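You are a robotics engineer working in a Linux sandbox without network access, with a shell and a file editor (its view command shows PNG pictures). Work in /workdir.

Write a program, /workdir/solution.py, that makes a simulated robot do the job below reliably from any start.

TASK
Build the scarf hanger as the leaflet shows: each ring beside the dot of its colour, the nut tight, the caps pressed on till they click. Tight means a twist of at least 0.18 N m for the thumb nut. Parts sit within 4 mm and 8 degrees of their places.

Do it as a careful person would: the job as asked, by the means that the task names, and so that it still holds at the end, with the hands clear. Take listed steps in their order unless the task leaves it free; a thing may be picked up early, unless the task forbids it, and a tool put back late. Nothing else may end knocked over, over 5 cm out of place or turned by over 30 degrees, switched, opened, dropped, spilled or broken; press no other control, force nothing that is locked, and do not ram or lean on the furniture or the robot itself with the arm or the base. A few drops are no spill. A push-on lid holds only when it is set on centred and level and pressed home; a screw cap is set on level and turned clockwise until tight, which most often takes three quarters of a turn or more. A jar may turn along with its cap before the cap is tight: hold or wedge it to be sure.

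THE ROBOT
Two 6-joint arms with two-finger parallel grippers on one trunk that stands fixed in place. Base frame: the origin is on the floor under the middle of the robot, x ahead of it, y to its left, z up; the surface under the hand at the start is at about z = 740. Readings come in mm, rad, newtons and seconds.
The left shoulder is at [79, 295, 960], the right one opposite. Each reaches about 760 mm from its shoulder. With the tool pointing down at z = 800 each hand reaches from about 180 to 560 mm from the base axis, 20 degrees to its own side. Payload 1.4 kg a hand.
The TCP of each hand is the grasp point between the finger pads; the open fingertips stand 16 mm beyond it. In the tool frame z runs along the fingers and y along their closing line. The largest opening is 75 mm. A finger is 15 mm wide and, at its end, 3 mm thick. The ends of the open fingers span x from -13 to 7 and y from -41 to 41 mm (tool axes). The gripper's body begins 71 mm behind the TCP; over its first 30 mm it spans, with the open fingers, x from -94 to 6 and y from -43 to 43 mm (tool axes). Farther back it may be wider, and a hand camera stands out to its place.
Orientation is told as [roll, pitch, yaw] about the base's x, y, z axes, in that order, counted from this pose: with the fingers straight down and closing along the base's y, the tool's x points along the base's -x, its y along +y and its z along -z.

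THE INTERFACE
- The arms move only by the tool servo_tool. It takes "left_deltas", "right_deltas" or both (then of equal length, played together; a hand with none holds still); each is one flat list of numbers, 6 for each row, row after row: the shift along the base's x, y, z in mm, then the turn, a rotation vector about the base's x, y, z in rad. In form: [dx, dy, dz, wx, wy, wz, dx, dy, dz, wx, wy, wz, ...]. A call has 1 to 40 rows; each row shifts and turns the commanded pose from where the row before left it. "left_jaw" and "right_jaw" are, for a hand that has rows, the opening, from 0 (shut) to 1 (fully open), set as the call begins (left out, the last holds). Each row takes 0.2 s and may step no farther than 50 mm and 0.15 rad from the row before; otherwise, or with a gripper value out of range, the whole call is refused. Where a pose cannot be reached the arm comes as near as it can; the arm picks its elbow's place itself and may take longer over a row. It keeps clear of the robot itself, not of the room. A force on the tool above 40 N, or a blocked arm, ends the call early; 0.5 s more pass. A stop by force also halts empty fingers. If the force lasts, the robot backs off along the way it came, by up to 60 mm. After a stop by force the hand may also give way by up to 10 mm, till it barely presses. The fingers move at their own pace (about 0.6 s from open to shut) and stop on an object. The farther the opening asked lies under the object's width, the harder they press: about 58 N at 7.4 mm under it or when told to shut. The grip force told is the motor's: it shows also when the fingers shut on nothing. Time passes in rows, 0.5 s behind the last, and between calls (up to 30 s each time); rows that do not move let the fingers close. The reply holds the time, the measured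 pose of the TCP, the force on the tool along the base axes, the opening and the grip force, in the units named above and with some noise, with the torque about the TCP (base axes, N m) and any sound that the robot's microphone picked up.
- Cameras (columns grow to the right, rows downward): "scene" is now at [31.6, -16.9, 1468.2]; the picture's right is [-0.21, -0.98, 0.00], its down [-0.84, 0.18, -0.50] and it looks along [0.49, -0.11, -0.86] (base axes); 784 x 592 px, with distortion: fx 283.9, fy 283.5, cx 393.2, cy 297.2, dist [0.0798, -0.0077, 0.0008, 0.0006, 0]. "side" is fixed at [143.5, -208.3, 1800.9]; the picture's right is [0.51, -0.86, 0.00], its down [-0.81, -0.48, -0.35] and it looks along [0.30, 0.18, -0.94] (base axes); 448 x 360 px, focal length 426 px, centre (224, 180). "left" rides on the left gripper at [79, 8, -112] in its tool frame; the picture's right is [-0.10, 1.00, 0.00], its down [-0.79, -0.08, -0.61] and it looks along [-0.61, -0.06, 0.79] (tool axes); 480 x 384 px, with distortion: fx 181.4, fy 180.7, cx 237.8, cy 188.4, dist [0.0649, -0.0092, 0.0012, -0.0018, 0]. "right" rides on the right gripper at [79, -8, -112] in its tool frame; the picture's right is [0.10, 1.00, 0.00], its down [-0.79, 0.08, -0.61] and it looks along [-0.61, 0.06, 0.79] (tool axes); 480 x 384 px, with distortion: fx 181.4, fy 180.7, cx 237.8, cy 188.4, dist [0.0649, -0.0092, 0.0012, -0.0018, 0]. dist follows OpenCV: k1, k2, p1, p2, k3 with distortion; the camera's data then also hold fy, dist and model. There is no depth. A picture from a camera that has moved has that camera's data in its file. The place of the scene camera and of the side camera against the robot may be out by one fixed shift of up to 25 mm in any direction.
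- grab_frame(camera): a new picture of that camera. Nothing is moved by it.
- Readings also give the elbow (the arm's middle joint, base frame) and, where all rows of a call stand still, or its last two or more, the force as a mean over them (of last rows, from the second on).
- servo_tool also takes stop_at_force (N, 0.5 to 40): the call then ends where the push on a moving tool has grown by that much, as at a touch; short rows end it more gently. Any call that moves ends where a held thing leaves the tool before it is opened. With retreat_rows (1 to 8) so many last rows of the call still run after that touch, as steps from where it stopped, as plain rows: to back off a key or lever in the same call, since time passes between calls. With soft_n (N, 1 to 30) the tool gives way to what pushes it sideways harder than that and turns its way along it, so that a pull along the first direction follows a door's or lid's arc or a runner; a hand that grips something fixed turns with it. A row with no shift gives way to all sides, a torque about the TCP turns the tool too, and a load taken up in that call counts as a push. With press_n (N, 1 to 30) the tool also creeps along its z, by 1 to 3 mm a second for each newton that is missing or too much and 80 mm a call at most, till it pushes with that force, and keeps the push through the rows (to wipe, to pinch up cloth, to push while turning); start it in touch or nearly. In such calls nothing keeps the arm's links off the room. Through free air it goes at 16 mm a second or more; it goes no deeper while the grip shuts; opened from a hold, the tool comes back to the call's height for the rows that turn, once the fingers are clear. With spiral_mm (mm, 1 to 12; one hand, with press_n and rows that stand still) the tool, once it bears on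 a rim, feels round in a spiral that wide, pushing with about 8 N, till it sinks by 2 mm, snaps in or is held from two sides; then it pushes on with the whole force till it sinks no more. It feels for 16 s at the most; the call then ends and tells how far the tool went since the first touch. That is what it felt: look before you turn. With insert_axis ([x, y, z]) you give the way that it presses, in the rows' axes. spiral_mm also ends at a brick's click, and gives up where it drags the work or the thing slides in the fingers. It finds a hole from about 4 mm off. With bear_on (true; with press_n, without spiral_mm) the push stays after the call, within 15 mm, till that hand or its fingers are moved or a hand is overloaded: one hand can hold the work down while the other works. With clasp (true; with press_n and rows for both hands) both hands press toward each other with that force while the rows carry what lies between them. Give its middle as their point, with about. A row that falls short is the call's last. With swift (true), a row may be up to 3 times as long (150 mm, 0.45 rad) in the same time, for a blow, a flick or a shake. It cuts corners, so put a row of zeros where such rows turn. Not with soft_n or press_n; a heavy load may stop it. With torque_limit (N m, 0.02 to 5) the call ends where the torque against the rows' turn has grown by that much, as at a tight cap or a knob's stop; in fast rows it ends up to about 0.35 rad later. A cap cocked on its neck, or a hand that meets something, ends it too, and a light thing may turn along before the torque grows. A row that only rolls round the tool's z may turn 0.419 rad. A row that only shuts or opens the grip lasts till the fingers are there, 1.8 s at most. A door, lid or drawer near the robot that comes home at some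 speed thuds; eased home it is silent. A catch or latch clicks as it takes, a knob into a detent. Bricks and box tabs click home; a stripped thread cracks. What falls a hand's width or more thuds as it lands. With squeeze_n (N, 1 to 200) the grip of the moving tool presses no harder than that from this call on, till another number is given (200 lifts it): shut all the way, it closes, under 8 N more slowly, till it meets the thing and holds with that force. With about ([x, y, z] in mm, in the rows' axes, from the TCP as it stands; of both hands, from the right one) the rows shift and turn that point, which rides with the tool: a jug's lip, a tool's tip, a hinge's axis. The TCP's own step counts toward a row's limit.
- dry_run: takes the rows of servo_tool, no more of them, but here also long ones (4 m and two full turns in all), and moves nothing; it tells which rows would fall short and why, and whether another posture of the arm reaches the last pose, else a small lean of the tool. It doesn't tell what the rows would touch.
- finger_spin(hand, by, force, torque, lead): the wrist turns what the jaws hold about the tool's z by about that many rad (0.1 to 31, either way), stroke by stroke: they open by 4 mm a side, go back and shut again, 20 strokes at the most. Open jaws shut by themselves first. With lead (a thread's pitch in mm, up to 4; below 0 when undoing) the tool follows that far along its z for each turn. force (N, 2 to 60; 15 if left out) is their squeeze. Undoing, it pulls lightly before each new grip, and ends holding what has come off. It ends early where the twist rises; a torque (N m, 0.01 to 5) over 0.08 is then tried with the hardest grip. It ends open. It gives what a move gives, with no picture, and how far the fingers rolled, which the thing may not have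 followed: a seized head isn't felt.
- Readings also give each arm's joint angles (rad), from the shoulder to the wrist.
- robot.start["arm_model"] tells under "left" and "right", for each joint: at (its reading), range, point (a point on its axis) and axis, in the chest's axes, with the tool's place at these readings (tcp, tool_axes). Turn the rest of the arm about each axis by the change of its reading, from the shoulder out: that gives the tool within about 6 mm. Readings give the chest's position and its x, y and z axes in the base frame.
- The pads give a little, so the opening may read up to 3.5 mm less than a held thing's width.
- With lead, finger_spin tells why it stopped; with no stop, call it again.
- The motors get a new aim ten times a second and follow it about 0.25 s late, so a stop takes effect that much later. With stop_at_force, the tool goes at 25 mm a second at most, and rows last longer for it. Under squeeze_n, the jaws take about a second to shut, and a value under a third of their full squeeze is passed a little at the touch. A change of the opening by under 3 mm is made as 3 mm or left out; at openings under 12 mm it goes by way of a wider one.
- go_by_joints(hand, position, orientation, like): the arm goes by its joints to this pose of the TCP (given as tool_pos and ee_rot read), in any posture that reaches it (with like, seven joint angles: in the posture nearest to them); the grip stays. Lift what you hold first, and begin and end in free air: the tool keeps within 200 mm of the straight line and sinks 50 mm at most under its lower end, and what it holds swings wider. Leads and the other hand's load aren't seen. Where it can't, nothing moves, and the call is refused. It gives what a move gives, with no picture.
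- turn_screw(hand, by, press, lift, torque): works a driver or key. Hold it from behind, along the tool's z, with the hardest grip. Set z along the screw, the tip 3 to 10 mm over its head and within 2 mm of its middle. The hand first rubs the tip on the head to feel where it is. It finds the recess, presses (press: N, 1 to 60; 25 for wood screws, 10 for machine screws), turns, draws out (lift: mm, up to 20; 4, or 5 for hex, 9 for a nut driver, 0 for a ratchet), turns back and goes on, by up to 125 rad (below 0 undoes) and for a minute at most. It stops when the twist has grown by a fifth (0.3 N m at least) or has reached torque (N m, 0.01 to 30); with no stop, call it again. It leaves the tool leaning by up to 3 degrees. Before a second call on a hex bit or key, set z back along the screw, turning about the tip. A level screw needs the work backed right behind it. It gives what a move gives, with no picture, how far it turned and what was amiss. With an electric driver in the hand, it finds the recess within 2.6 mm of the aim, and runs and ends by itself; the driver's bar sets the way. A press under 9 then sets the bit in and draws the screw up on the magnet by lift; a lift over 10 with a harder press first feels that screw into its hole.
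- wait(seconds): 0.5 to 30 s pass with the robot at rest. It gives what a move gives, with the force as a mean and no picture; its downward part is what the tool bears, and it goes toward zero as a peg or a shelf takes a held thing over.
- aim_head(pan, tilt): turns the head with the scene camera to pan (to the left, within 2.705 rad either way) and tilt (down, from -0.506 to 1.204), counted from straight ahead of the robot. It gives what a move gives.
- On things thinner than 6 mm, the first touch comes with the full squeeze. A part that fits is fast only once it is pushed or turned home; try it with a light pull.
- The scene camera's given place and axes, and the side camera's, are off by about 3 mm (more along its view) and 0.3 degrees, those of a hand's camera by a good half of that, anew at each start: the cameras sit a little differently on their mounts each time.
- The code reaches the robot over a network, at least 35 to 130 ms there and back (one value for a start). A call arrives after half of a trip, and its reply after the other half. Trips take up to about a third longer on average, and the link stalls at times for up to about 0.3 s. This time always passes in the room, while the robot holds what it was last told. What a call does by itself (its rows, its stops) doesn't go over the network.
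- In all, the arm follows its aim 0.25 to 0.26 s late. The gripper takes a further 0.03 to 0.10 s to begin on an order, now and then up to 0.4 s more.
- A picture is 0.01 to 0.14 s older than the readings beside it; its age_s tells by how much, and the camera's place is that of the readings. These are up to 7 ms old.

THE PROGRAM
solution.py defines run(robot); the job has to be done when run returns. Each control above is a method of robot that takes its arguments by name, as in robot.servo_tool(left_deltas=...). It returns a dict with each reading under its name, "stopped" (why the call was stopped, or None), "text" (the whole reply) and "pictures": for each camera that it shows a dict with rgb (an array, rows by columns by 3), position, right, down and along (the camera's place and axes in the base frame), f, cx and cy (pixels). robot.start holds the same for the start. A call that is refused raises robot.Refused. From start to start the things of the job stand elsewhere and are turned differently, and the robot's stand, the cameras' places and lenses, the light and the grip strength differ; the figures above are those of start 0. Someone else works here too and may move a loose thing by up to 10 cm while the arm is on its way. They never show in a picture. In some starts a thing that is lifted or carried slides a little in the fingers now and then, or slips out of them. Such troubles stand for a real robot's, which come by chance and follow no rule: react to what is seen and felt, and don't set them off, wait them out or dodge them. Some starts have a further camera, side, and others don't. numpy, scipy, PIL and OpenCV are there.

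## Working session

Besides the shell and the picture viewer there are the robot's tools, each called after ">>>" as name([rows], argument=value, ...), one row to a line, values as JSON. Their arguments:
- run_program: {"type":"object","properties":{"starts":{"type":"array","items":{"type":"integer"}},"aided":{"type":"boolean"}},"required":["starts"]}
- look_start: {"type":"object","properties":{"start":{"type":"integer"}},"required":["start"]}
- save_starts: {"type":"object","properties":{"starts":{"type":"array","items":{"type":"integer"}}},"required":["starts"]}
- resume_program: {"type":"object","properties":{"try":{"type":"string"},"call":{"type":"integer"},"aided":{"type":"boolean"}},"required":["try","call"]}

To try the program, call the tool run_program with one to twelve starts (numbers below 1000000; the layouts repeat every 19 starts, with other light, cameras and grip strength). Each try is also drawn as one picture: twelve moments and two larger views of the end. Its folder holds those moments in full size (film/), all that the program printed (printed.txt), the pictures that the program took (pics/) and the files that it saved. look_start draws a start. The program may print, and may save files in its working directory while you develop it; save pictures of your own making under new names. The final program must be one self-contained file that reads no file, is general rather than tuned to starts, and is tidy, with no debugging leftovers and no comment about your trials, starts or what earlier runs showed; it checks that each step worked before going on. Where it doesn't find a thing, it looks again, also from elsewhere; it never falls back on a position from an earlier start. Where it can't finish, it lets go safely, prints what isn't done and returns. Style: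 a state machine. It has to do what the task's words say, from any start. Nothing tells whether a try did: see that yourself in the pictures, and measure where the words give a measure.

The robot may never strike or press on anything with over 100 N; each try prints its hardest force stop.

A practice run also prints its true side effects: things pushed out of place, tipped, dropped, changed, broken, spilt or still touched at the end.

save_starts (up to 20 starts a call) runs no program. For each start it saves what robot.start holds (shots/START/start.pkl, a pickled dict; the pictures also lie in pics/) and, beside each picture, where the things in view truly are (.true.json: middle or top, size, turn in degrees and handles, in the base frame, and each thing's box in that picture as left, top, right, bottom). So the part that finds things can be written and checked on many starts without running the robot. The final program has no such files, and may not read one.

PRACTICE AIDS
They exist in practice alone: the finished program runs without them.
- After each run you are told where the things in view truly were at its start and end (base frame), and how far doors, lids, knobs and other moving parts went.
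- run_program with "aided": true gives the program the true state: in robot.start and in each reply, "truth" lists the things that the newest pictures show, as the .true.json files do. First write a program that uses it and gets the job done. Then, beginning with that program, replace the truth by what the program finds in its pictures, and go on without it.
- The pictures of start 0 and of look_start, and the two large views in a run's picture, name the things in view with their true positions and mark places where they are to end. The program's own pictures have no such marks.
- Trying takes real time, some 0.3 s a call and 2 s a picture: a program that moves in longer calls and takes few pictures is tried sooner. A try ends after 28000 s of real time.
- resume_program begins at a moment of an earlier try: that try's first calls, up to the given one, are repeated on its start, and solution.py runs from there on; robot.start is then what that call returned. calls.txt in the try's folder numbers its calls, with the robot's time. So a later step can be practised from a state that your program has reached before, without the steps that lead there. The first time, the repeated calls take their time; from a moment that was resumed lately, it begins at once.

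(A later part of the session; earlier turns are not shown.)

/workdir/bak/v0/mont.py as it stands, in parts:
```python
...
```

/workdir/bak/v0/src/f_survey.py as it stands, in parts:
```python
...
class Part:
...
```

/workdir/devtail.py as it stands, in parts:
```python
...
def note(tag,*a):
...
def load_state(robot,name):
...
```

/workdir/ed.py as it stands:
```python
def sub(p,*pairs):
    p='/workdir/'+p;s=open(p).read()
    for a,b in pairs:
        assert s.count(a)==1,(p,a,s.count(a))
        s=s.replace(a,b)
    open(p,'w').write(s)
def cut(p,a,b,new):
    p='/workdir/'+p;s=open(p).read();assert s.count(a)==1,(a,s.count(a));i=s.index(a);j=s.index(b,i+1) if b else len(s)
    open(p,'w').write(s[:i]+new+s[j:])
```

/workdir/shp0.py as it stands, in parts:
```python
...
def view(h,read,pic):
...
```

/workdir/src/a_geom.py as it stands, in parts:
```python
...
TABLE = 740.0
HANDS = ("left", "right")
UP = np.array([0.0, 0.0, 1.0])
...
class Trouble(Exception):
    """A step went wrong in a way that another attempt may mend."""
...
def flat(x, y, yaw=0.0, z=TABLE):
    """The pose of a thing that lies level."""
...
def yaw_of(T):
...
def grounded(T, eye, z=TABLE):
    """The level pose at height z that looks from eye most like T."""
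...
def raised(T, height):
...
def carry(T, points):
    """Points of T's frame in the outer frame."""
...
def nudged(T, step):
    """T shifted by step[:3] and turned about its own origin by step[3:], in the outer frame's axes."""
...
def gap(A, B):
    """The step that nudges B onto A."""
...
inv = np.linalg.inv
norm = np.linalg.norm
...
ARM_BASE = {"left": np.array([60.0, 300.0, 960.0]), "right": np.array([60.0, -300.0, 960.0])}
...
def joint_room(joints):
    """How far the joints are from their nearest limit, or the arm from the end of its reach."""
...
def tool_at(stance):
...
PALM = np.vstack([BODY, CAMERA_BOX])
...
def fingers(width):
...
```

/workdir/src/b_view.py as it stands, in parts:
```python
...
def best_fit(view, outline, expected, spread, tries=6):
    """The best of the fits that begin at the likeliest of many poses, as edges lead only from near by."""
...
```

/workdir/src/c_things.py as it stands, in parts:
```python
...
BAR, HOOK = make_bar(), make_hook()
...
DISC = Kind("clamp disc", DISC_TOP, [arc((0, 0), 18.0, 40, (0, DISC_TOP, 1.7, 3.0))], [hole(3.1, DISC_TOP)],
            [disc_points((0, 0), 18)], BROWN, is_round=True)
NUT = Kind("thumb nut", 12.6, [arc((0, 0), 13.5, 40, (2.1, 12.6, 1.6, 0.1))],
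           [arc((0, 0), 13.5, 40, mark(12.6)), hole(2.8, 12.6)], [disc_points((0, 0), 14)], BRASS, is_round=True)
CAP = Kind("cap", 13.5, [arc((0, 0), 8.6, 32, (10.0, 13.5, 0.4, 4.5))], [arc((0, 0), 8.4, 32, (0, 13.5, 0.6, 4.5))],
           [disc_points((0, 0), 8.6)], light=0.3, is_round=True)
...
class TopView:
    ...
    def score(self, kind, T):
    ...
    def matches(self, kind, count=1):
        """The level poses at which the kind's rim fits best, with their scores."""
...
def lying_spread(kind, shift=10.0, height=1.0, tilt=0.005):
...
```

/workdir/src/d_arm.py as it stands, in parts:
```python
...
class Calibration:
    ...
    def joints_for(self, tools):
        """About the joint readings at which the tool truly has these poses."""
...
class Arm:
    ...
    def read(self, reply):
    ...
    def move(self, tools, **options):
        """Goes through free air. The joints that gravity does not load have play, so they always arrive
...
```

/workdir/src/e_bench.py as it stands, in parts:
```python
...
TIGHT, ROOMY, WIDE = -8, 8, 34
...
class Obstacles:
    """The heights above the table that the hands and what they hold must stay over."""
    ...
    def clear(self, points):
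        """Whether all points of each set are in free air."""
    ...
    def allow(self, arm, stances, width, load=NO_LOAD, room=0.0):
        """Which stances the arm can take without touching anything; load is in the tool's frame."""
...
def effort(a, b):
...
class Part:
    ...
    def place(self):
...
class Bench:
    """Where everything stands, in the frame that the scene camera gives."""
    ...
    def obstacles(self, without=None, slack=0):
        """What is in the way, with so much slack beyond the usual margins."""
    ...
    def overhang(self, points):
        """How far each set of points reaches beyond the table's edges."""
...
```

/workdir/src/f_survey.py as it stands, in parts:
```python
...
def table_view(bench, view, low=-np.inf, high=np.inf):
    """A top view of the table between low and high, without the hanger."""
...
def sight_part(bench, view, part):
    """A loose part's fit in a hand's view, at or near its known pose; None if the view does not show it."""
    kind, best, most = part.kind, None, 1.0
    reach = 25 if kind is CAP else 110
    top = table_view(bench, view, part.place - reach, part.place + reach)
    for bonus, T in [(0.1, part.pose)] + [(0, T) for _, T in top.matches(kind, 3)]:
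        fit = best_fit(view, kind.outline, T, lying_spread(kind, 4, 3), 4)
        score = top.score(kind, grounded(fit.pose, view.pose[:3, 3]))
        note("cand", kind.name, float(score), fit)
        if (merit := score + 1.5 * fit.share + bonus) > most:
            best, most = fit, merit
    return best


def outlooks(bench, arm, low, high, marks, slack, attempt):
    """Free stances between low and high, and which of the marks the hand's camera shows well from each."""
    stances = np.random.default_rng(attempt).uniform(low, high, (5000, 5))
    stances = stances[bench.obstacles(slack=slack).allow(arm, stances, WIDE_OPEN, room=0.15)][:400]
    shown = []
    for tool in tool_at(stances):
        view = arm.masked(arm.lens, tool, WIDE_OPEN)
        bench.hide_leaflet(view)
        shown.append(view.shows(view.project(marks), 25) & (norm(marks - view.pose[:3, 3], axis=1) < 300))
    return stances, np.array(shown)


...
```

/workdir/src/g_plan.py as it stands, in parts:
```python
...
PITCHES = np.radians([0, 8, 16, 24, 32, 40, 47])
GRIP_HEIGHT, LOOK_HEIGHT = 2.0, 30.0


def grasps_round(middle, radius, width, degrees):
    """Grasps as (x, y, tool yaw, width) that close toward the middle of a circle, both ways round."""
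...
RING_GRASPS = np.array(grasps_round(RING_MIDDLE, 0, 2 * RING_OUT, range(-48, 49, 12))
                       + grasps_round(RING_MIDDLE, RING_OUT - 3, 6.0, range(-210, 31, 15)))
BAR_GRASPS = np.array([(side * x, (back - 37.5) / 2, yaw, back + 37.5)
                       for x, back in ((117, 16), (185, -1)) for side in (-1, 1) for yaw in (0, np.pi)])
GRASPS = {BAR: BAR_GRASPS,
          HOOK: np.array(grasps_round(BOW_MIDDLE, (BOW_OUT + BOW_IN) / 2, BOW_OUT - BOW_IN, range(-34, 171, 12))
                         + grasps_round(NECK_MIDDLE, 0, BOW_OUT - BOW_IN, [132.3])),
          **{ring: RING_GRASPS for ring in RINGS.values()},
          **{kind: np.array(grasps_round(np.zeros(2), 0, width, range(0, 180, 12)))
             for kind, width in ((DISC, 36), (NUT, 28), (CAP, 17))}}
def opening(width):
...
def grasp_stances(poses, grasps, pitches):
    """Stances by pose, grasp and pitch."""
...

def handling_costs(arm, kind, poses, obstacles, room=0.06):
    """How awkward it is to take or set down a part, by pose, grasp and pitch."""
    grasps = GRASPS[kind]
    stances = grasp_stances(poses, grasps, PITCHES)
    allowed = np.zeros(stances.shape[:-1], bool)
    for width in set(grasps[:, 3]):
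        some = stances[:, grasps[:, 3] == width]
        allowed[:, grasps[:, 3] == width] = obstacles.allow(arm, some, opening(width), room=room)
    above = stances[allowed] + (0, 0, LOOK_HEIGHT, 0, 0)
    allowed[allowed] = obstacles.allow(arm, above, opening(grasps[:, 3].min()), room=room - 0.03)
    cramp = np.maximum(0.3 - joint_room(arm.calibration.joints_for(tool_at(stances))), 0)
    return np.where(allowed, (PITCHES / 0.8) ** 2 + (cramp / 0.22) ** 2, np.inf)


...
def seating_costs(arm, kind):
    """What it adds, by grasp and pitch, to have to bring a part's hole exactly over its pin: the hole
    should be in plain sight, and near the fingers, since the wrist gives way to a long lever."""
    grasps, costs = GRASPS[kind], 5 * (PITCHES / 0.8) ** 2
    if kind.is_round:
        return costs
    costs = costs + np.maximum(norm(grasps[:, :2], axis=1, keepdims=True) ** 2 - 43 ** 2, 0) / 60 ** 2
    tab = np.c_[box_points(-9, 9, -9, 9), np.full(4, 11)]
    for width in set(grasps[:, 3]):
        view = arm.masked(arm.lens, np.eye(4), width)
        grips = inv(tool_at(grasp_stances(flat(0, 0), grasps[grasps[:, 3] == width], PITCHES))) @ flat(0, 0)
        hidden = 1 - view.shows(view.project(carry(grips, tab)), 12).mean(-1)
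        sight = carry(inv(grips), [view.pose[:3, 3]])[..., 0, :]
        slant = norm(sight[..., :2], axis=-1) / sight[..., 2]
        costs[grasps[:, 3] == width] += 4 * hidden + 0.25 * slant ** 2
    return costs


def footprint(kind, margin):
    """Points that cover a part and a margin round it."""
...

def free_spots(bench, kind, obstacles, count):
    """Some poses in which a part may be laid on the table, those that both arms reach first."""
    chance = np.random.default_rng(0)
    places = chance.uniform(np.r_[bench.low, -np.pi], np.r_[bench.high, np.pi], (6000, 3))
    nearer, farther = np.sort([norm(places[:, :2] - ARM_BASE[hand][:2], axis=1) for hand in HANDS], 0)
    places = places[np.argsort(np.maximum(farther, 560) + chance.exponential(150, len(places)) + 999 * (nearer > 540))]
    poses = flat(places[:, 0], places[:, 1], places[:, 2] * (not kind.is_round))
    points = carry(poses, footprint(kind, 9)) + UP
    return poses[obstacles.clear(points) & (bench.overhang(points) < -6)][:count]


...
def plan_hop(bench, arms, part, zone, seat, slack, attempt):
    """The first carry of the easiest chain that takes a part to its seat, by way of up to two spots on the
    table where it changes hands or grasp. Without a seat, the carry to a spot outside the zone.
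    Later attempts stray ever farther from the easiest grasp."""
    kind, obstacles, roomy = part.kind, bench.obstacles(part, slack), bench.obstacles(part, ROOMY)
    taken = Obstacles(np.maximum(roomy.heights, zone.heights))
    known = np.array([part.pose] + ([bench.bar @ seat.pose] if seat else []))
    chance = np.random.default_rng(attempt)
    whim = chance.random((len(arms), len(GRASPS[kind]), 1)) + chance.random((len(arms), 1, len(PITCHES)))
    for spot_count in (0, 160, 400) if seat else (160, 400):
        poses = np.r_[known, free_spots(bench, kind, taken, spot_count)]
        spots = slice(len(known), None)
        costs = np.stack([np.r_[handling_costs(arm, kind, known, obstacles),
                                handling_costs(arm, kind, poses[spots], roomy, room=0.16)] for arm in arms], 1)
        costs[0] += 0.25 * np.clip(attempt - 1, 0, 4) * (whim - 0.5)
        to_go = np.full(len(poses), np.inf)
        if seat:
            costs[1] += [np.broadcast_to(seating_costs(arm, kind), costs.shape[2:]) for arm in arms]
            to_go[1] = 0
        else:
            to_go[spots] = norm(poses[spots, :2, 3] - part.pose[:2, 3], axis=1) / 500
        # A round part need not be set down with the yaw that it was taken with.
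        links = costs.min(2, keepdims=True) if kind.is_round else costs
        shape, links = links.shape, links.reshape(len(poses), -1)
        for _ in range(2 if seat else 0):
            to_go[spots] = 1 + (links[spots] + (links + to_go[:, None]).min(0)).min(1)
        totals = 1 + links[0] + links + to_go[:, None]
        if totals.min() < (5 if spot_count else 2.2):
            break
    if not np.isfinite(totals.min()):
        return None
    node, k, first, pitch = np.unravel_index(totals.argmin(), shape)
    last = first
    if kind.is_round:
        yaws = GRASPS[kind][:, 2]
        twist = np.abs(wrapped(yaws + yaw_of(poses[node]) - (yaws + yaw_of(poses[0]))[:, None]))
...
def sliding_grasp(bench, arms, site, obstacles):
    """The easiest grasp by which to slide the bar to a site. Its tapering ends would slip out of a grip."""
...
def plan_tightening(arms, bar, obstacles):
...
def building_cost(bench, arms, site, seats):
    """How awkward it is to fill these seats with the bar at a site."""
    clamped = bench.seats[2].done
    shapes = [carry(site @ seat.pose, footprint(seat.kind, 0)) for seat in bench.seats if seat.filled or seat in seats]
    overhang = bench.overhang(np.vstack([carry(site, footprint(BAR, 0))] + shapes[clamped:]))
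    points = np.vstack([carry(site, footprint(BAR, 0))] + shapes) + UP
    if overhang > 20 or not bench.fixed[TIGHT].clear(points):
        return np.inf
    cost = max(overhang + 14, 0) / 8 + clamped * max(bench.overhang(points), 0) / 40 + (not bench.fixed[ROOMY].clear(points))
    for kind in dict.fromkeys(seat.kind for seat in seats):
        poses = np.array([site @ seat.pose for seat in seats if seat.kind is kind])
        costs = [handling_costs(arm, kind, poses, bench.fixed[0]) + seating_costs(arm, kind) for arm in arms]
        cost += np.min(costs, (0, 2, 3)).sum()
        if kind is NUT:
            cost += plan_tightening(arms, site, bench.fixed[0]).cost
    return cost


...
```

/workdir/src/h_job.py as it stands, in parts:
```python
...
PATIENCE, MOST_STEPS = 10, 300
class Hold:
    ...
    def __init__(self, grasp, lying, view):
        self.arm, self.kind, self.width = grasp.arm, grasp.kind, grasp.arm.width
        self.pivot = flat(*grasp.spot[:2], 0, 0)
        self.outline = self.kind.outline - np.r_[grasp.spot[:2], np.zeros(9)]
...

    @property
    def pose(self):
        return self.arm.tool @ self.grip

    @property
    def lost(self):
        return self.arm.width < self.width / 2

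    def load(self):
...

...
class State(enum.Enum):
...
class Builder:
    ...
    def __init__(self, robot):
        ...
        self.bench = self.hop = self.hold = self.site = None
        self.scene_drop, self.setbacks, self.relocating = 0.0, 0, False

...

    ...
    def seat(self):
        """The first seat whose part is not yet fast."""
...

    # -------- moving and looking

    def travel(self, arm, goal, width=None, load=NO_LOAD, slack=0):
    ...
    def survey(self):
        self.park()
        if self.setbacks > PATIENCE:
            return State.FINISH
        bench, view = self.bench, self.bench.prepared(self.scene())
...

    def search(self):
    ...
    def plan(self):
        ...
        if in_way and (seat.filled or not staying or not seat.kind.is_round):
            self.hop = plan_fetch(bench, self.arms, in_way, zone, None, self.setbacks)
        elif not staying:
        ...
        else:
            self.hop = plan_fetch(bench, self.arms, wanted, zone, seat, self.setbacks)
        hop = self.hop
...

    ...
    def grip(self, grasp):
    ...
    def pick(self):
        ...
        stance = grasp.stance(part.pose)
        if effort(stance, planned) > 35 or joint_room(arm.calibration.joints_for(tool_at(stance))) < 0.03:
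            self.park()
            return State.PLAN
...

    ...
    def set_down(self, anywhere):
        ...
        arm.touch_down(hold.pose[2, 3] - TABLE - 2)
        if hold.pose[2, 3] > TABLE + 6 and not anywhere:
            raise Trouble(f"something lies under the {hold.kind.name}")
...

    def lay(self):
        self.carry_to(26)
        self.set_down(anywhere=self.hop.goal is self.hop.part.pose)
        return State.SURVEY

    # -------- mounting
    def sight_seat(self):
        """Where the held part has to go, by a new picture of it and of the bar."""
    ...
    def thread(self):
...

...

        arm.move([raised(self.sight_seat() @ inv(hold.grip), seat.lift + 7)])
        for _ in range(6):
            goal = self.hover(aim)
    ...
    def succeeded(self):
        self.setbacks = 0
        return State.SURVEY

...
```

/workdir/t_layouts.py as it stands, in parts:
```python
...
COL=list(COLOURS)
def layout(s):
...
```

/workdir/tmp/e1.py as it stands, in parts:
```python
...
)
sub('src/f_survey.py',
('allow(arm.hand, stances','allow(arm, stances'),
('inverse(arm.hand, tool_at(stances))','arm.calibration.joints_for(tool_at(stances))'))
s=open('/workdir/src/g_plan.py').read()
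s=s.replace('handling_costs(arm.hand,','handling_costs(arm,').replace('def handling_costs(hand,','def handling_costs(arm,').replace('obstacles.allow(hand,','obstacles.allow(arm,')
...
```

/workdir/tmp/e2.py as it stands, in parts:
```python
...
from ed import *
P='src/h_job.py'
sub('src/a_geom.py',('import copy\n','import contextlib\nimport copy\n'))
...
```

View /workdir/tmp/a.png

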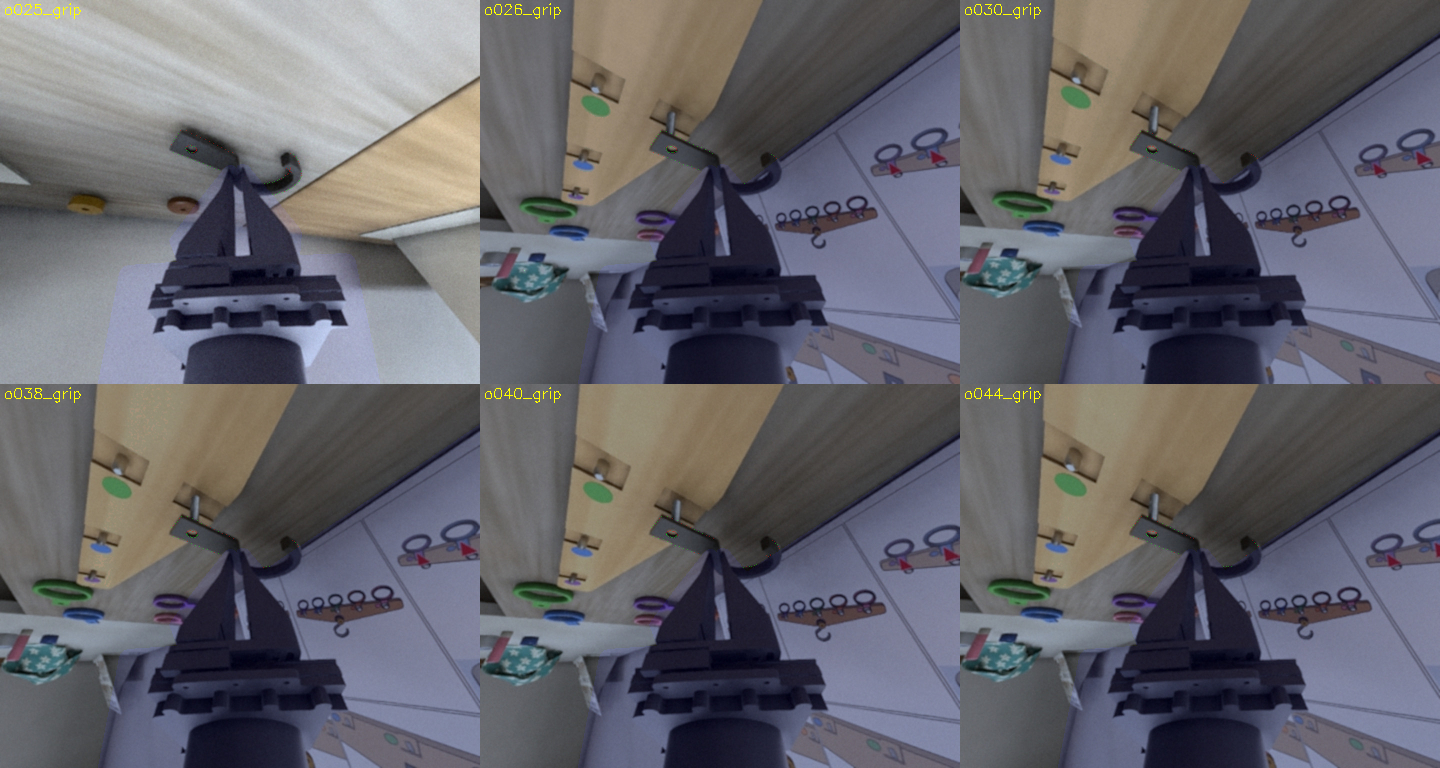

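```bash
cd /workdir && cat t_site.py; cat > t50.py <<'E'
from t11 import *
class R: pass
d='runs/030_start63';b=load_state(R(),d+'/s730.pkl');bench=b.bench;arm=b.arms[1]
p=[p for p in bench.parts if p.kind.name.startswith('or')][0];p.pose=flat(677,-452.7,np.radians(102.4))
print(bench.low,bench.high,bench.leaflet[:2,3],arm.calibration.values[:9])
G=np.r_[GRASPS[p.kind],[(0,-3,0,18.4),(0,-3,np.pi,18.4)]]
st=grasp_stances(p.pose,G,PITCHES);room=joint_room(arm.calibration.joints_for(tool_at(st)))
ob=bench.obstacles(p,TIGHT)
for i in np.argsort(-room.max(1))[:10]:
    ok=ob.allow(arm,st[i],opening(G[i,3]),room=-1)
    pts=carry(tool_at(st[i,-1]),np.vstack([*fingers(opening(G[i,3])),PALM]))
    print(G[i],st[i,0,[0,1,3]],room[i,-3:],ok[-3:],'maxx %.0f minz %.0f'%(pts[:,0].max(),pts[30:,2].min()-TABLE))
E
python3 t50.py
```

```text
exec(open('/workdir/t_layouts.py').read().split("if __name__")[0])
ims=[];QUIET.add('site')
for s in map(int,sys.argv[1:]) if sys.argv[1:] else range(19):
    B=layout(s);be=B.bench;t0=time.time();o=str(s)
    def do(ps,zone,t=None):
        global o
        o+=' '+('' if t else '-')+ps[0].kind.name[0]
        for _ in range(6):
            try: h=plan_fetch(be,B.arms,ps,zone,t,0)
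            except Trouble: o+='XX';be.parts.remove(ps[0]);return
            o+='%s%s%d'%('' if h.part in ps else '!',h.grasp.arm.hand[0].upper(),round(np.degrees(h.grasp.pitch)))
            h.part.pose=h.goal
            if h.seat: be.parts.remove(h.part);return
            if not t and h.part in ps: return
        o+='LOOP'
    for i,t in enumerate(be.seats):
        if i in (0,3):
            site=choose_site(be,B.arms);zone=be.reserved(site)
            if i==3: im=draw(be,[(BAR,site)]+[(t.kind,site@t.pose) for t in be.seats[:8]]);cv2.putText(im,str(s),(5,20),0,.7,(0,0,0),2);ims.append(im[:300])
            for p in [p for p in be.parts if lies_in(zone,p)]: do([p],zone)
            if site is not be.bar: g=gap(site,be.bar);sg=sliding_grasp(be,B.arms,site,be.obstacles(BAR));o+=' [%d,%d,%d]%s'%(g[0],g[1],np.degrees(g[5]),sg and round(np.degrees(sg.pitch)))
            be.bar=site
        ps=[p for p in be.parts if p.kind is t.kind]
        if ps: do(ps,be.reserved(be.bar),t)
        t.filled=t.done=True
        if t.kind is NUT: tp=plan_tightening(B.arms,be.bar,be.obstacles(BAR));o+='(%.1f %s %.1f %s)'%(tp.cost,tp.arm.hand[0],tp.high-tp.low,tp.steadying and round(np.degrees(tp.steadying.pitch)))
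    print(o,'%.0fs'%(time.time()-t0),flush=True)
import mont;mont.mont(ims,"/workdir/tmp/site%d.png"%len(ims),4,.8)
[ 389.03 -573.31] [784.03 360.69] [ 671.4  -108.33] [  0.    -0.02   0.01  -0.03  -0.02   0.04 -12.99   2.46   2.67]
[ 25.02 -50.2   -1.83   6.  ] [ 720.66 -417.49   -0.05] [-0.05 -0.05  0.01] [ True  True  True] maxx 727 minz 12
[-22.43 -30.55  -2.09   6.  ] [ 711.65 -468.05   -0.31] [-0.05 -0.05  0.  ] [ True  True  True] maxx 729 minz 12
[  0.   -43.5   -1.99  57.8 ] [ 719.49 -443.36   -0.2 ] [-0.05 -0.05 -0.02] [ True  True  True] maxx 736 minz 12
[ 25.9  -43.5   -1.57   6.  ] [ 713.92 -418.06    0.22] [-0.05 -0.05 -0.03] [ True  True  True] maxx 728 minz 12
[  0.   -43.5   -1.15  57.8 ] [ 719.49 -443.36    0.64] [-0.05 -0.05 -0.05] [False  True  True] maxx 761 minz 12
[  0.   -43.5   -0.94  57.8 ] [ 719.49 -443.36    0.84] [-0.05 -0.05 -0.05] [False False  True] maxx 770 minz 12
[  0.   -43.5   -1.78  57.8 ] [ 719.49 -443.36    0.01] [-0.05 -0.05 -0.05] [ True  True  True] maxx 724 minz 12
[  0.   -43.5   -2.41  57.8 ] [ 719.49 -443.36   -0.62] [-0.05 -0.05 -0.05] [False  True  True] maxx 760 minz 12
[-25.02 -50.2   -1.31   6.  ] [ 731.4  -466.35    0.48] [-0.05 -0.05 -0.05] [False  True  True] maxx 756 minz 12
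[-22.43 -56.45  -1.05   6.  ] [ 736.95 -462.49    0.74] [-0.05 -0.05 -0.05] [False False  True] maxx 771 minz 12
```

```bash
cd /workdir && cat t_layouts.py | head -60; ls shots | tr '\n' ' '; sed -i 's/(0,-3,0,18.4),(0,-3,np.pi,18.4)/(0,-3,np.pi\/2,18.4),(0,-3,-np.pi\/2,18.4)/' t50.py; python3 t50.py | head -4
```

```text
import glob,json,os,sys
for f in sorted(glob.glob('/workdir/src/*.py')): exec(compile(open(f).read(),f,'exec'))
exec(open('/workdir/devtail.py').read())
def truth(s):
    T={}
    for f in sorted(glob.glob(f'/workdir/shots/{s}/pics/*.true.json')):
        for t in json.load(open(f))['things']:
            if 'centre' in t: T[(t['name'],tuple(t['centre']))]=t
    return list(T.values())
COL=list(COLOURS)
def layout(s):
    d=pickle.load(open(f'/workdir/shots/{s}/start.pkl','rb'));tr=truth(s);fn=f'/workdir/tmp/lay{s}.pkl'
    b=[t for t in tr if t['name']=='hanger bar'][0];tb=flat(*b['centre'][:2],np.radians(b['yaw']))
    lo,hi,lf,cs=pickle.load(open(fn,'rb'));ys=[t['centre'][1] for t in tr if t['name'] in('hanger ring','hanger hook','ring cap','thumb nut','clamp disc')]
    if abs(hi[1]-lo[1]-935)>25: c=(max(ys)+min(ys))/2;lo[1]=c-467;hi[1]=c+467
    class R: start=d
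    B=Builder(R);B.bench=Bench(tb,COL,lo,hi,lf);cs=iter(cs)
    for t in tr:
        k={'hanger hook':HOOK,'clamp disc':DISC,'thumb nut':NUT,'ring cap':CAP}.get(t['name']) or (RINGS[next(cs)] if t['name']=='hanger ring' else None)
        if k: B.bench.parts.append(Part(k,flat(*t['centre'][:2],np.radians(t['yaw']))@flat(0,{HOOK:-43}.get(k,0 if k.is_round else 31),0,0)))
    return B
def draw(bench,extra=()):
    im=np.full((330,560,3),255,np.uint8);px=lambda P:np.round(np.c_[280-np.asarray(P)[:,1]*.42,350-np.asarray(P)[:,0]*.42]).astype(np.int32)
    cv2.polylines(im,[px(box_points(bench.low[0],bench.high[0],bench.low[1],bench.high[1]))],True,(0,0,0))
    cv2.fillPoly(im,[px(carry(bench.leaflet,np.c_[box_points(-210,210,0,115),np.zeros(4)]))],(200,200,200))
    for h in HANDS: cv2.circle(im,tuple(px([ARM_BASE[h]])[0].tolist()),int(500*.42),(200,220,200))
    C={'pink':(200,120,255),'orange':(0,140,255),'green':(0,170,0),'blue':(255,80,0),'purple':(160,0,130)}
    for k,T,fill in [(BAR,bench.bar,1)]+[(p.kind,p.pose,1) for p in bench.parts]+[(k,T,0) for k,T in extra]:
        for pc in k.pieces:
            c=C.get(k.name.split()[0],(90,160,200) if k is BAR else (60,60,60));P=[px(carry(T,np.c_[pc,np.zeros(len(pc))]))]
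            cv2.fillPoly(im,P,c) if fill else cv2.polylines(im,P,True,(0,0,255))
    return im
if __name__=='__main__':
    ims=[]
    for s in map(int,sys.argv[1:]) if sys.argv[1:] else range(19):
        B=layout(s);im=draw(B.bench,[(t.kind,B.bench.bar@t.pose) for t in B.bench.seats[:8]]);cv2.putText(im,str(s),(5,20),0,.7,(0,0,0),2);ims.append(im[:300])
        lt=[t for t in truth(s) if t['name']=='leaflet']
        print(s,B.bench.low,B.bench.leaflet[:2,3],'%.0f'%np.degrees(yaw_of(B.bench.leaflet)),[(t['centre'],t['yaw'],t.get('size')) for t in lt])
    import mont;mont.mont(ims,"/workdir/tmp/a.png",4,.8)
0 1 10 11 12 13 14 15 16 17 18 2 3 4 5 6 7 8 9 [ 389.03 -573.31] [784.03 360.69] [ 671.4  -108.33] [  0.    -0.02   0.01  -0.03  -0.02   0.04 -12.99   2.46   2.67]
[ 0.   -3.   -1.57 18.4 ] [ 679.93 -452.06    0.22] [-0.05 -0.05  0.23] [ True  True  True] maxx 694 minz 12
[ 25.02 -50.2   -1.83   6.  ] [ 720.66 -417.49   -0.05] [-0.05 -0.05  0.01] [ True  True  True] maxx 727 minz 12
[-22.43 -30.55  -2.09   6.  ] [ 711.65 -468.05   -0.31] [-0.05 -0.05  0.  ] [ True  True  True] maxx 729 minz 12
```

```bash
cd /workdir && cat > t51.py <<'E'
exec(open('/workdir/t_layouts.py').read().split("if __name__")[0])
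for s in range(19):
    B=layout(s);be=B.bench;out=[]
    for p in be.parts:
        r=min(norm(p.place-ARM_BASE[h][:2]) for h in HANDS)
        st=grasp_stances(p.pose,GRASPS[p.kind],PITCHES);ob=be.fixed[TIGHT]
        best=max(np.where(Obstacles.allow(ob,a,st,30,room=-1),joint_room(a.calibration.joints_for(tool_at(st))),-1).max() for a in B.arms)
        out.append((round(r),p.kind.name[:4],round(best,2),round(be.high[0]-p.place[0])))
    print(s,'front',be.low[0],'leaf %.0f'%be.leaflet[0,3],'y %.0f'%be.leaflet[1,3],sorted(out)[::-1][:3])
E
python3 t51.py | sed 's/np.float64//g'
```

```text
0 front 300.0 leaf 543 y -39 [(592, 'thum', (0.92), 48), (567, 'clam', (1.0), 68), (561, 'oran', (1.05), 75)]
1 front 250.0 leaf 522 y 59 [(494, 'oran', (1.13), 91), (457, 'clam', (1.03), 128), (409, 'thum', (1.09), 176)]
2 front 249.0 leaf 529 y 57 [(540, 'clam', (1.07), 51), (508, 'oran', (1.12), 80), (418, 'thum', (1.08), 187)]
3 front 350.0 leaf 631 y -53 [(612, 'oran', (0.91), 74), (576, 'clam', (0.97), 109), (545, 'pink', (1.09), 159)]
4 front 199.0 leaf 472 y 3 [(455, 'oran', (1.17), 80), (432, 'hook', (1.17), 111), (426, 'clam', (1.09), 109)]
5 front 348.0 leaf 619 y -120 [(614, 'oran', (0.81), 78), (581, 'clam', (0.96), 117), (563, 'hook', (1.01), 121)]
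6 front 400.0 leaf 689 y -105 [(673, 'oran', (0.07), 77), (629, 'pink', (0.85), 173), (604, 'cap', (0.88), 173)]
7 front 249.0 leaf 530 y -7 [(521, 'oran', (1.12), 63), (510, 'pink', (1.13), 84), (478, 'hook', (1.14), 108)]
8 front 300.0 leaf 583 y -7 [(561, 'oran', (1.03), 75), (560, 'clam', (1.02), 156), (514, 'hook', (1.14), 125)]
9 front 300.0 leaf 564 y -39 [(574, 'oran', (1.02), 61), (524, 'clam', (1.09), 118), (505, 'pink', (1.12), 150)]
10 front 249.0 leaf 454 y -19 [(514, 'hook', (1.14), 71), (508, 'oran', (1.11), 76), (480, 'thum', (1.15), 108)]
11 front 349.0 leaf 623 y -54 [(612, 'oran', (0.86), 85), (583, 'hook', (0.95), 101), (541, 'thum', (1.07), 196)]
12 front 351.0 leaf 619 y -108 [(637, 'clam', (0.63), 57), (627, 'oran', (0.85), 67), (583, 'pink', (0.99), 145)]
13 front 349.0 leaf 631 y -7 [(617, 'oran', (0.89), 68), (603, 'pink', (0.86), 84), (574, 'clam', (0.98), 112)]
14 front 299.0 leaf 574 y -18 [(550, 'oran', (1.08), 85), (548, 'hook', (1.09), 91), (510, 'cap', (1.13), 128)]
15 front 299.0 leaf 584 y 16 [(612, 'clam', (0.86), 22), (526, 'blue', (1.11), 113), (522, 'hook', (1.12), 114)]
16 front 301.0 leaf 583 y -63 [(584, 'oran', (0.99), 53), (527, 'pink', (1.1), 133), (524, 'clam', (1.09), 166)]
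17 front 298.0 leaf 579 y -46 [(558, 'oran', (1.03), 75), (543, 'thum', (1.06), 178), (513, 'hook', (1.11), 120)]
18 front 348.0 leaf 632 y -154 [(663, 'pink', (0.46), 71), (632, 'clam', (0.68), 53), (605, 'oran', (0.88), 99)]
```

```bash
cd /workdir && cat > t52.py <<'E'
import re,glob,sys,collections,numpy as np
st=collections.defaultdict(list)
for run in sys.argv[1:]:
  for d in sorted(glob.glob('runs/%s_start*'%run)):
    txt=open(d+'/printed.txt').read();hop=None
    for sg in re.split(r'^== ',txt,flags=re.M)[1:]:
        m=re.search(r'^HOP (.*?) (left|right) \[([^\]]*)\] (\S+)',sg,flags=re.M)
        if m: hop=m
        if sg.split()[1]=='MOUNT':
            k=hop[1].split()[-1];sp=np.array(hop[3].split(),float)
            if k=='ring': k+='W' if sp[3]<10 else 'A'
            t=re.search('^Trying.*: (.*)',sg,flags=re.M)
            st[k,int(float(hop[4]))].append('%d%s'%(sg.count('SUNK'),'' if not t else 's' if 'slid' in t[1] else 'o' if 'slipped' in t[1] else 'X'))
for k in sorted(st): print(k,len(st[k]),dict(collections.Counter(st[k])))
E
python3 t52.py 029 030
```

```text
('cap', 0) 81 {'1': 81}
('cap', 16) 6 {'1': 3, '3': 2, '2': 1}
('cap', 24) 3 {'4X': 1, '2': 1, '1': 1}
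('disc', 0) 19 {'1': 13, '0s': 4, '4': 1, '2': 1}
('disc', 16) 1 {'1': 1}
('disc', 24) 7 {'1': 5, '4': 1, '0s': 1}
('disc', 32) 1 {'1s': 1}
('hook', 0) 7 {'1': 6, '2': 1}
('hook', 8) 7 {'1': 5, '3': 1, '2': 1}
('hook', 16) 10 {'1': 10}
('hook', 24) 9 {'4X': 1, '0s': 5, '0X': 1, '4s': 1, '1s': 1}
('nut', 0) 18 {'1': 14, '2': 2, '0X': 1, '2s': 1}
('nut', 8) 1 {'1': 1}
('nut', 16) 1 {'1': 1}
('nut', 24) 3 {'1': 3}
('ringA', 0) 28 {'1': 24, '0s': 1, '0X': 3}
('ringA', 8) 10 {'1': 8, '2': 1, '0s': 1}
('ringA', 16) 2 {'0s': 1, '1': 1}
('ringA', 24) 1 {'1': 1}
('ringW', 0) 51 {'1': 48, '2': 3}
('ringW', 8) 9 {'1': 6, '0X': 3}
('ringW', 16) 5 {'1': 5}
```

```bash
cd /workdir && cat t34.py | head -20; python3 t34.py pick 030_57:323 030_57:343 030_57:373 030_57:377 030_57:401 030_57:313
```

```text
import sys,glob,re,cv2,numpy as np,mont
# overlays of a tag at printed lines: t34.py tag dir:line ...   (the last one at or before the line)
tag=sys.argv[1];ims=[]
for a in sys.argv[2:]:
    d,l=a.split(':');d='runs/'+d.replace('_','_start');L=open(d+'/printed.txt').read().split('\n')[:int(l)];n=sum(x.startswith(tag) for x in L)
    F=sorted(glob.glob(d+'/o*_%s.jpg'%tag),key=lambda f:int(re.search(r'/o(\d+)_',f)[1]))
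    im=cv2.imread(F[n-1]);im=im[80:520,200:760].copy() if im.shape[1]==960 else cv2.resize(im[440:900,400:1200],(560,322))
    cv2.putText(im,a+' '+' '.join([x for x in L if x.startswith(tag)][-1].split('p[')[0].split()[1:]),(3,14),0,0.5,(0,255,255),1);ims.append(im)
mont.mont(ims,'tmp/a.png',3,1)
```

View /workdir/tmp/a.png

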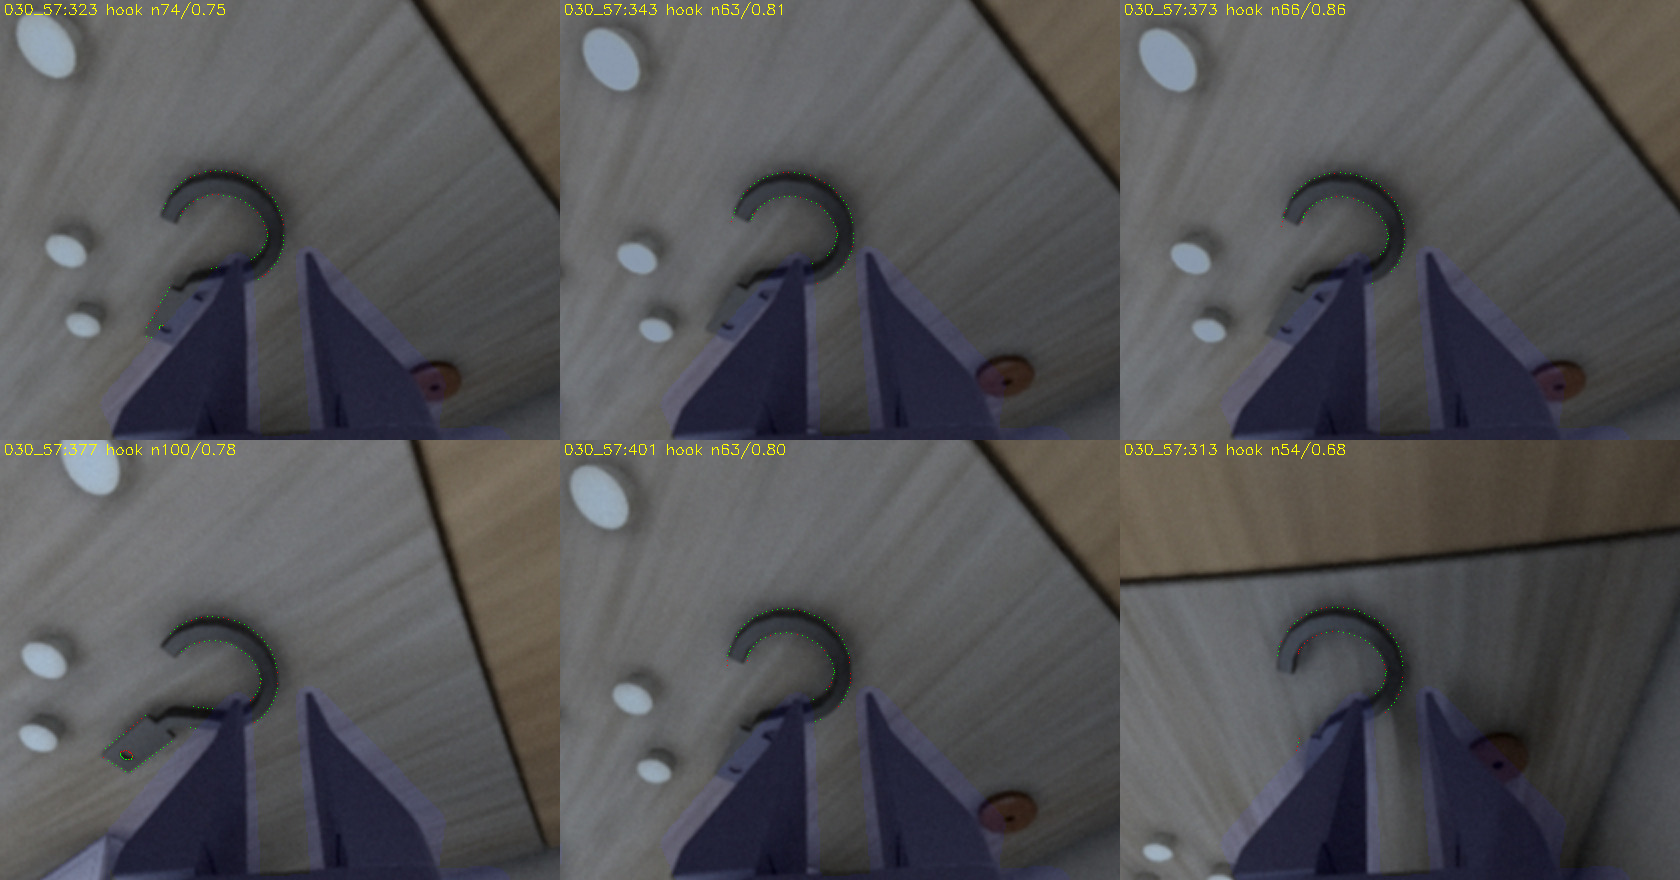

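```bash
cd /workdir && cat > p1.py <<'E'
from ed import *
sub('src/g_plan.py',
('''GRIP_HEIGHT, LOOK_HEIGHT = 2.0, 30.0
''','''GRIP_HEIGHT, LOOK_HEIGHT, TAB_WIDTH = 2.0, 30.0, 18.4
# The joint room that a hand needs where a part lies, and where it sets one down and has to make up for its grip.
TAKING_ROOM, PLACING_ROOM = 0.06, 0.2
'''),
('''range(-210, 31, 15)))
BAR''','''range(-210, 31, 15))
                       + grasps_round(np.zeros(2), 0, TAB_WIDTH, [0]))
BAR'''),
('def handling_costs(arm, kind, poses, obstacles, room=0.06):','def handling_costs(arm, kind, poses, obstacles, room=TAKING_ROOM):'),
('''(PITCHES / 0.8) ** 2 + (cramp / 0.22) ** 2, np.inf)''','''(PITCHES / 0.8) ** 2 + (cramp / 0.22) ** 2 + (grasps[:, 3:] == TAB_WIDTH), np.inf)'''),
('''    grasps, costs = GRASPS[kind], 5 * (PITCHES / 0.8) ** 2
''','''    grasps, costs = GRASPS[kind], 5 * (PITCHES / 0.8) ** 2 + 2 * (PITCHES > 0.35)
'''),
('''def free_spots(bench, kind, obstacles, count):''','''def free_spots(bench, kind, obstacles, count, chance):'''),
('''    chance = np.random.default_rng(0)
    places = chance.uniform(np.r_[bench.low, -np.pi], np.r_[bench.high, np.pi], (6000, 3))''','''    places = chance.uniform(np.r_[bench.low, -np.pi], np.r_[bench.high, np.pi], (20 * count, 3))'''),
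('''    points = carry(poses, footprint(kind, 9)) + UP
    return poses[obstacles.clear(points) & (bench.overhang(points) < -6)][:count]''','''    points = carry(poses, footprint(kind, 7)) + UP
    return poses[obstacles.clear(points) & (bench.overhang(points) < (-8 if kind.is_round else 7))][:count]'''),
('''    taken = Obstacles(np.maximum(roomy.heights, zone.heights))
    known = np.array([part.pose] + ([bench.bar @ seat.pose] if seat else []))
''','''    taken = roomy if seat else Obstacles(np.maximum(roomy.heights, zone.heights))
    known = np.array([part.pose] + ([bench.bar @ seat.pose] if seat else []))
    rooms = np.array([TAKING_ROOM, PLACING_ROOM]) + slack / 130
'''),
('''    for spot_count in (0, 160, 400) if seat else (160, 400):
        poses = np.r_[known, free_spots(bench, kind, taken, spot_count)]
        spots = slice(len(known), None)
        costs = np.stack([np.r_[handling_costs(arm, kind, known, obstacles),
                                handling_costs(arm, kind, poses[spots], roomy, room=0.16)] for arm in arms], 1)
''','''    for spot_count, good_enough in ((0, 2.2), (200, 3.5), (800, np.inf))[not seat:]:
        poses = np.r_[known, free_spots(bench, kind, taken, spot_count, chance)]
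        spots = slice(len(known), None)
        costs = np.stack([np.vstack([handling_costs(arm, kind, T[None], obstacles, room) for T, room in zip(known, rooms)]
                                    + [handling_costs(arm, kind, poses[spots], roomy, PLACING_ROOM)]) for arm in arms], 1)
'''),
('''        if totals.min() < (5 if spot_count else 2.2):''','''        if totals.min() < good_enough:'''),
('''handling_costs(arm, kind, poses, bench.fixed[0]) + seating_costs(arm, kind) for arm in arms]''','''handling_costs(arm, kind, poses, bench.fixed[0], PLACING_ROOM + 0.02) + seating_costs(arm, kind) for arm in arms]'''),
)
cut('src/f_survey.py','    kind, best, most = part.kind, None, 1.0','def outlooks','''    kind, reach = part.kind, 25 if part.kind is CAP else 110
    top = table_view(bench, view, part.place - reach, part.place + reach)
    fits = [best_fit(view, kind.outline, T, lying_spread(kind, 4, 3), 4)
            for T in [part.pose] + [T for _, T in top.matches(kind, 3)]]
    merits = [top.score(kind, grounded(fit.pose, view.pose[:3, 3])) + 0.1 * (fit is fits[0])
              + 1.5 * fit.count / max(fit.seen.sum(), fits[0].seen.sum(), 1) for fit in fits]
    note("cand", kind.name, np.array(merits), *fits)
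    return fits[np.argmax(merits)] if max(merits) > 1 else None


''')
sub('src/h_job.py',
('''        self.scene_drop, self.setbacks, self.relocating = 0.0, 0, False''','''        self.scene_drop, self.setbacks, self.carries, self.relocating = 0.0, 0, 0, False'''),
('''    # -------- moving and looking
''','''    @property
    def attempt(self):
        """How often the present step has gone wrong, or led nowhere."""
        return self.setbacks + self.carries // 4

    # -------- moving and looking
'''),
('''        if self.setbacks > PATIENCE:
            return State.FINISH''','''        if self.attempt > PATIENCE:
            return State.FINISH'''),
('in_way, zone, None, self.setbacks)','in_way, zone, None, self.attempt)'),
('wanted, zone, seat, self.setbacks)','wanted, zone, seat, self.attempt)'),
('''        if effort(stance, planned) > 35 or joint_room(arm.calibration.joints_for(tool_at(stance))) < 0.03:
''','''        room, planned_room = joint_room(arm.calibration.joints_for(tool_at([stance, planned])))
        if effort(stance, planned) > 35 or room < min(0.03, planned_room - 0.01):
            self.carries += 1
'''),
('TABLE + 6 and not anywhere','TABLE + 9 and not anywhere'),
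('''        self.set_down(anywhere=self.hop.goal is self.hop.part.pose)
''','''        self.set_down(anywhere=self.hop.goal is self.hop.part.pose)
        self.carries += 1
'''),
('''        arm.move([raised(self.sight_seat() @ inv(hold.grip), seat.lift + 7)])
''','''        above = raised(self.sight_seat() @ inv(hold.grip), seat.lift + 7)
        if joint_room(arm.calibration.joints_for(above)) < 0.05:
            raise Trouble(f"as it lies in the fingers, the {hold.kind.name} does not reach its pin")
        arm.move([above])
'''),
('''        self.setbacks = 0
        return State.SURVEY''','''        self.setbacks = self.carries = 0
        return State.SURVEY'''),
)
E
python3 p1.py && cat > t_sim.py <<'E'
"""t_sim.py seed layouts...: planning with perturbations; seed>0 perturbs, odd seeds mirror"""
exec(open('/workdir/t_layouts.py').read().split("if __name__")[0])
QUIET|={'site','HOP'};seed=int(sys.argv[1])
def variant(s):
    B=layout(s);be=B.bench;rng=np.random.default_rng(1000*seed+s)
    for a in B.arms: a.calibration.done=True
    if seed:
        m=-1 if seed%2 else 1;sh=rng.uniform(-1,1,2)*(12,40)
        def tf(T,c=(0,0,0),dy=0):
            p=carry(T,[c])[0];return flat(p[0]+sh[0],m*p[1]+sh[1],(np.pi-yaw_of(T) if m<0 else yaw_of(T))*1+dy)@flat(-c[0],-c[1],0,0)
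        ys=np.sort(m*np.array([be.low[1],be.high[1]]))
        lf=flat(be.leaflet[0,3]+sh[0],m*be.leaflet[1,3]+sh[1],np.pi-yaw_of(be.leaflet) if m<0 else yaw_of(be.leaflet))
        bar=tf(be.bar)
        nb=Bench(bar,COL,np.r_[be.low[0],ys[0]]+sh,np.r_[be.high[0],ys[1]]+sh,lf)
        for p in be.parts:
            for k in range(30):
                q=Part(p.kind,tf(p.pose,p.kind.middle,rng.uniform(-3.1,3.1)*(not p.kind.is_round)*(k<29)))
                pts=carry(q.pose,footprint(q.kind,1))+UP
                if nb.obstacles(slack=TIGHT).clear(pts) and nb.overhang(pts)<0: break
            nb.parts.append(q)
        B.bench=nb
    return B,rng
def sim(s):
    B,rng=variant(s);be=B.bench;t0=time.time();o='%d/%d'%(seed,s);last=None;hops=0;worst=0
    for step in range(90):
        try: st=B.plan()
        except Trouble as e:
            B.setbacks+=1;o+=' !'+str(e)[:14]
            if B.setbacks>2: o+=' FAIL';break
            continue
        if st is State.FINISH: break
        if st is State.SEARCH: be.parts.append(Part(B.seat.kind,flat(450,300)));o+=' ?';continue
        if st is State.SLIDE:
            g=gap(B.site,be.bar);sg=sliding_grasp(be,B.arms,B.site,be.obstacles(BAR));o+=' [%d,%d,%d]%s'%(g[0],g[1],np.degrees(g[5]),sg and round(np.degrees(sg.pitch)))
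            if sg is None: B.site=None;B.setbacks+=1;continue
            be.bar=nudged(B.site,rng.normal(size=6)*[2,2,0,0,0,.007]);B.relocating=False
        elif st is State.TIGHTEN:
            tp=plan_tightening(B.arms,be.bar,be.obstacles(BAR));o+='(%s %.1f %s)'%(tp.arm.hand[0],tp.high-tp.low,round(np.degrees(tp.steadying.pitch)))
            stud=flat(*tp.stud[:2]);be.bar=nudged(stud,rng.normal(size=6)*[5,5,0,0,0,.03]-[0,0,0,0,0,.07])@inv(stud)@be.bar
            B.seat.done=True;B.site=None;B.succeeded()
        elif st is State.PICK:
            h=B.hop;hops+=1;n=h.part.kind.name[0] if h.part.kind is not DISC else 'd'
            o+=('' if n==last else ' '+n)+'%s%d%s'%(h.grasp.arm.hand[0].upper() if h.seat else h.grasp.arm.hand[0],round(np.degrees(h.grasp.pitch)),'t'*(h.grasp.width==TAB_WIDTH));last=n
            if h.seat:
                be.parts.remove(h.part);h.seat.filled=h.seat.checked=True;h.seat.done=h.seat.kind is not NUT;B.succeeded();last=None;worst=max(worst,h.grasp.pitch)
            else:
                g=flat(*h.grasp.spot[:2],0,0);h.part.pose=nudged(h.goal@g,rng.normal(size=6)*[3,3,0,0,0,.06*(not h.part.kind.is_round)])@inv(g);B.carries+=1
    else: o+=' LOOP'
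    print(o,'| hops %d worst %d %.0fs'%(hops,round(np.degrees(worst)),time.time()-t0),flush=True)
    return B
if __name__=='__main__':
    for s in map(int,sys.argv[2:]) if sys.argv[2:] else range(19): sim(s)
E
export OMP_NUM_THREADS=1; (timeout 560 python3 t_sim.py 0 0 1 2 3 4 5 6 7 8 9 > tmp/s0a.txt 2>&1 &  timeout 560 python3 t_sim.py 0 10 11 12 13 14 15 16 17 18 > tmp/s0b.txt 2>&1; wait); cat tmp/s0a.txt tmp/s0b.txt
```

```text
Traceback (most recent call last):
  File "/workdir/t_sim.py", line 52, in <module>
    for s in map(int,sys.argv[2:]) if sys.argv[2:] else range(19): sim(s)
                                                                   ~~~^^^
  File "/workdir/t_sim.py", line 43, in sim
    o+=('' if n==last else ' '+n)+'%s%d%s'%(h.grasp.arm.hand[0].upper() if h.seat else h.grasp.arm.hand[0],round(np.degrees(h.grasp.pitch)),'t'*(h.grasp.width==TAB_WIDTH));last=n
                                                                                                                                            ~~~^^~~~~~~~~~~~~~~~~~~~~~~~~~
TypeError: can't multiply sequence by non-int of type 'numpy.bool'
Traceback (most recent call last):
  File "/workdir/t_sim.py", line 52, in <module>
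    for s in map(int,sys.argv[2:]) if sys.argv[2:] else range(19): sim(s)
                                                                   ~~~^^^
  File "/workdir/t_sim.py", line 43, in sim
    o+=('' if n==last else ' '+n)+'%s%d%s'%(h.grasp.arm.hand[0].upper() if h.seat else h.grasp.arm.hand[0],round(np.degrees(h.grasp.pitch)),'t'*(h.grasp.width==TAB_WIDTH));last=n
                                                                                                                                            ~~~^^~~~~~~~~~~~~~~~~~~~~~~~~~
TypeError: can't multiply sequence by non-int of type 'numpy.bool'
```

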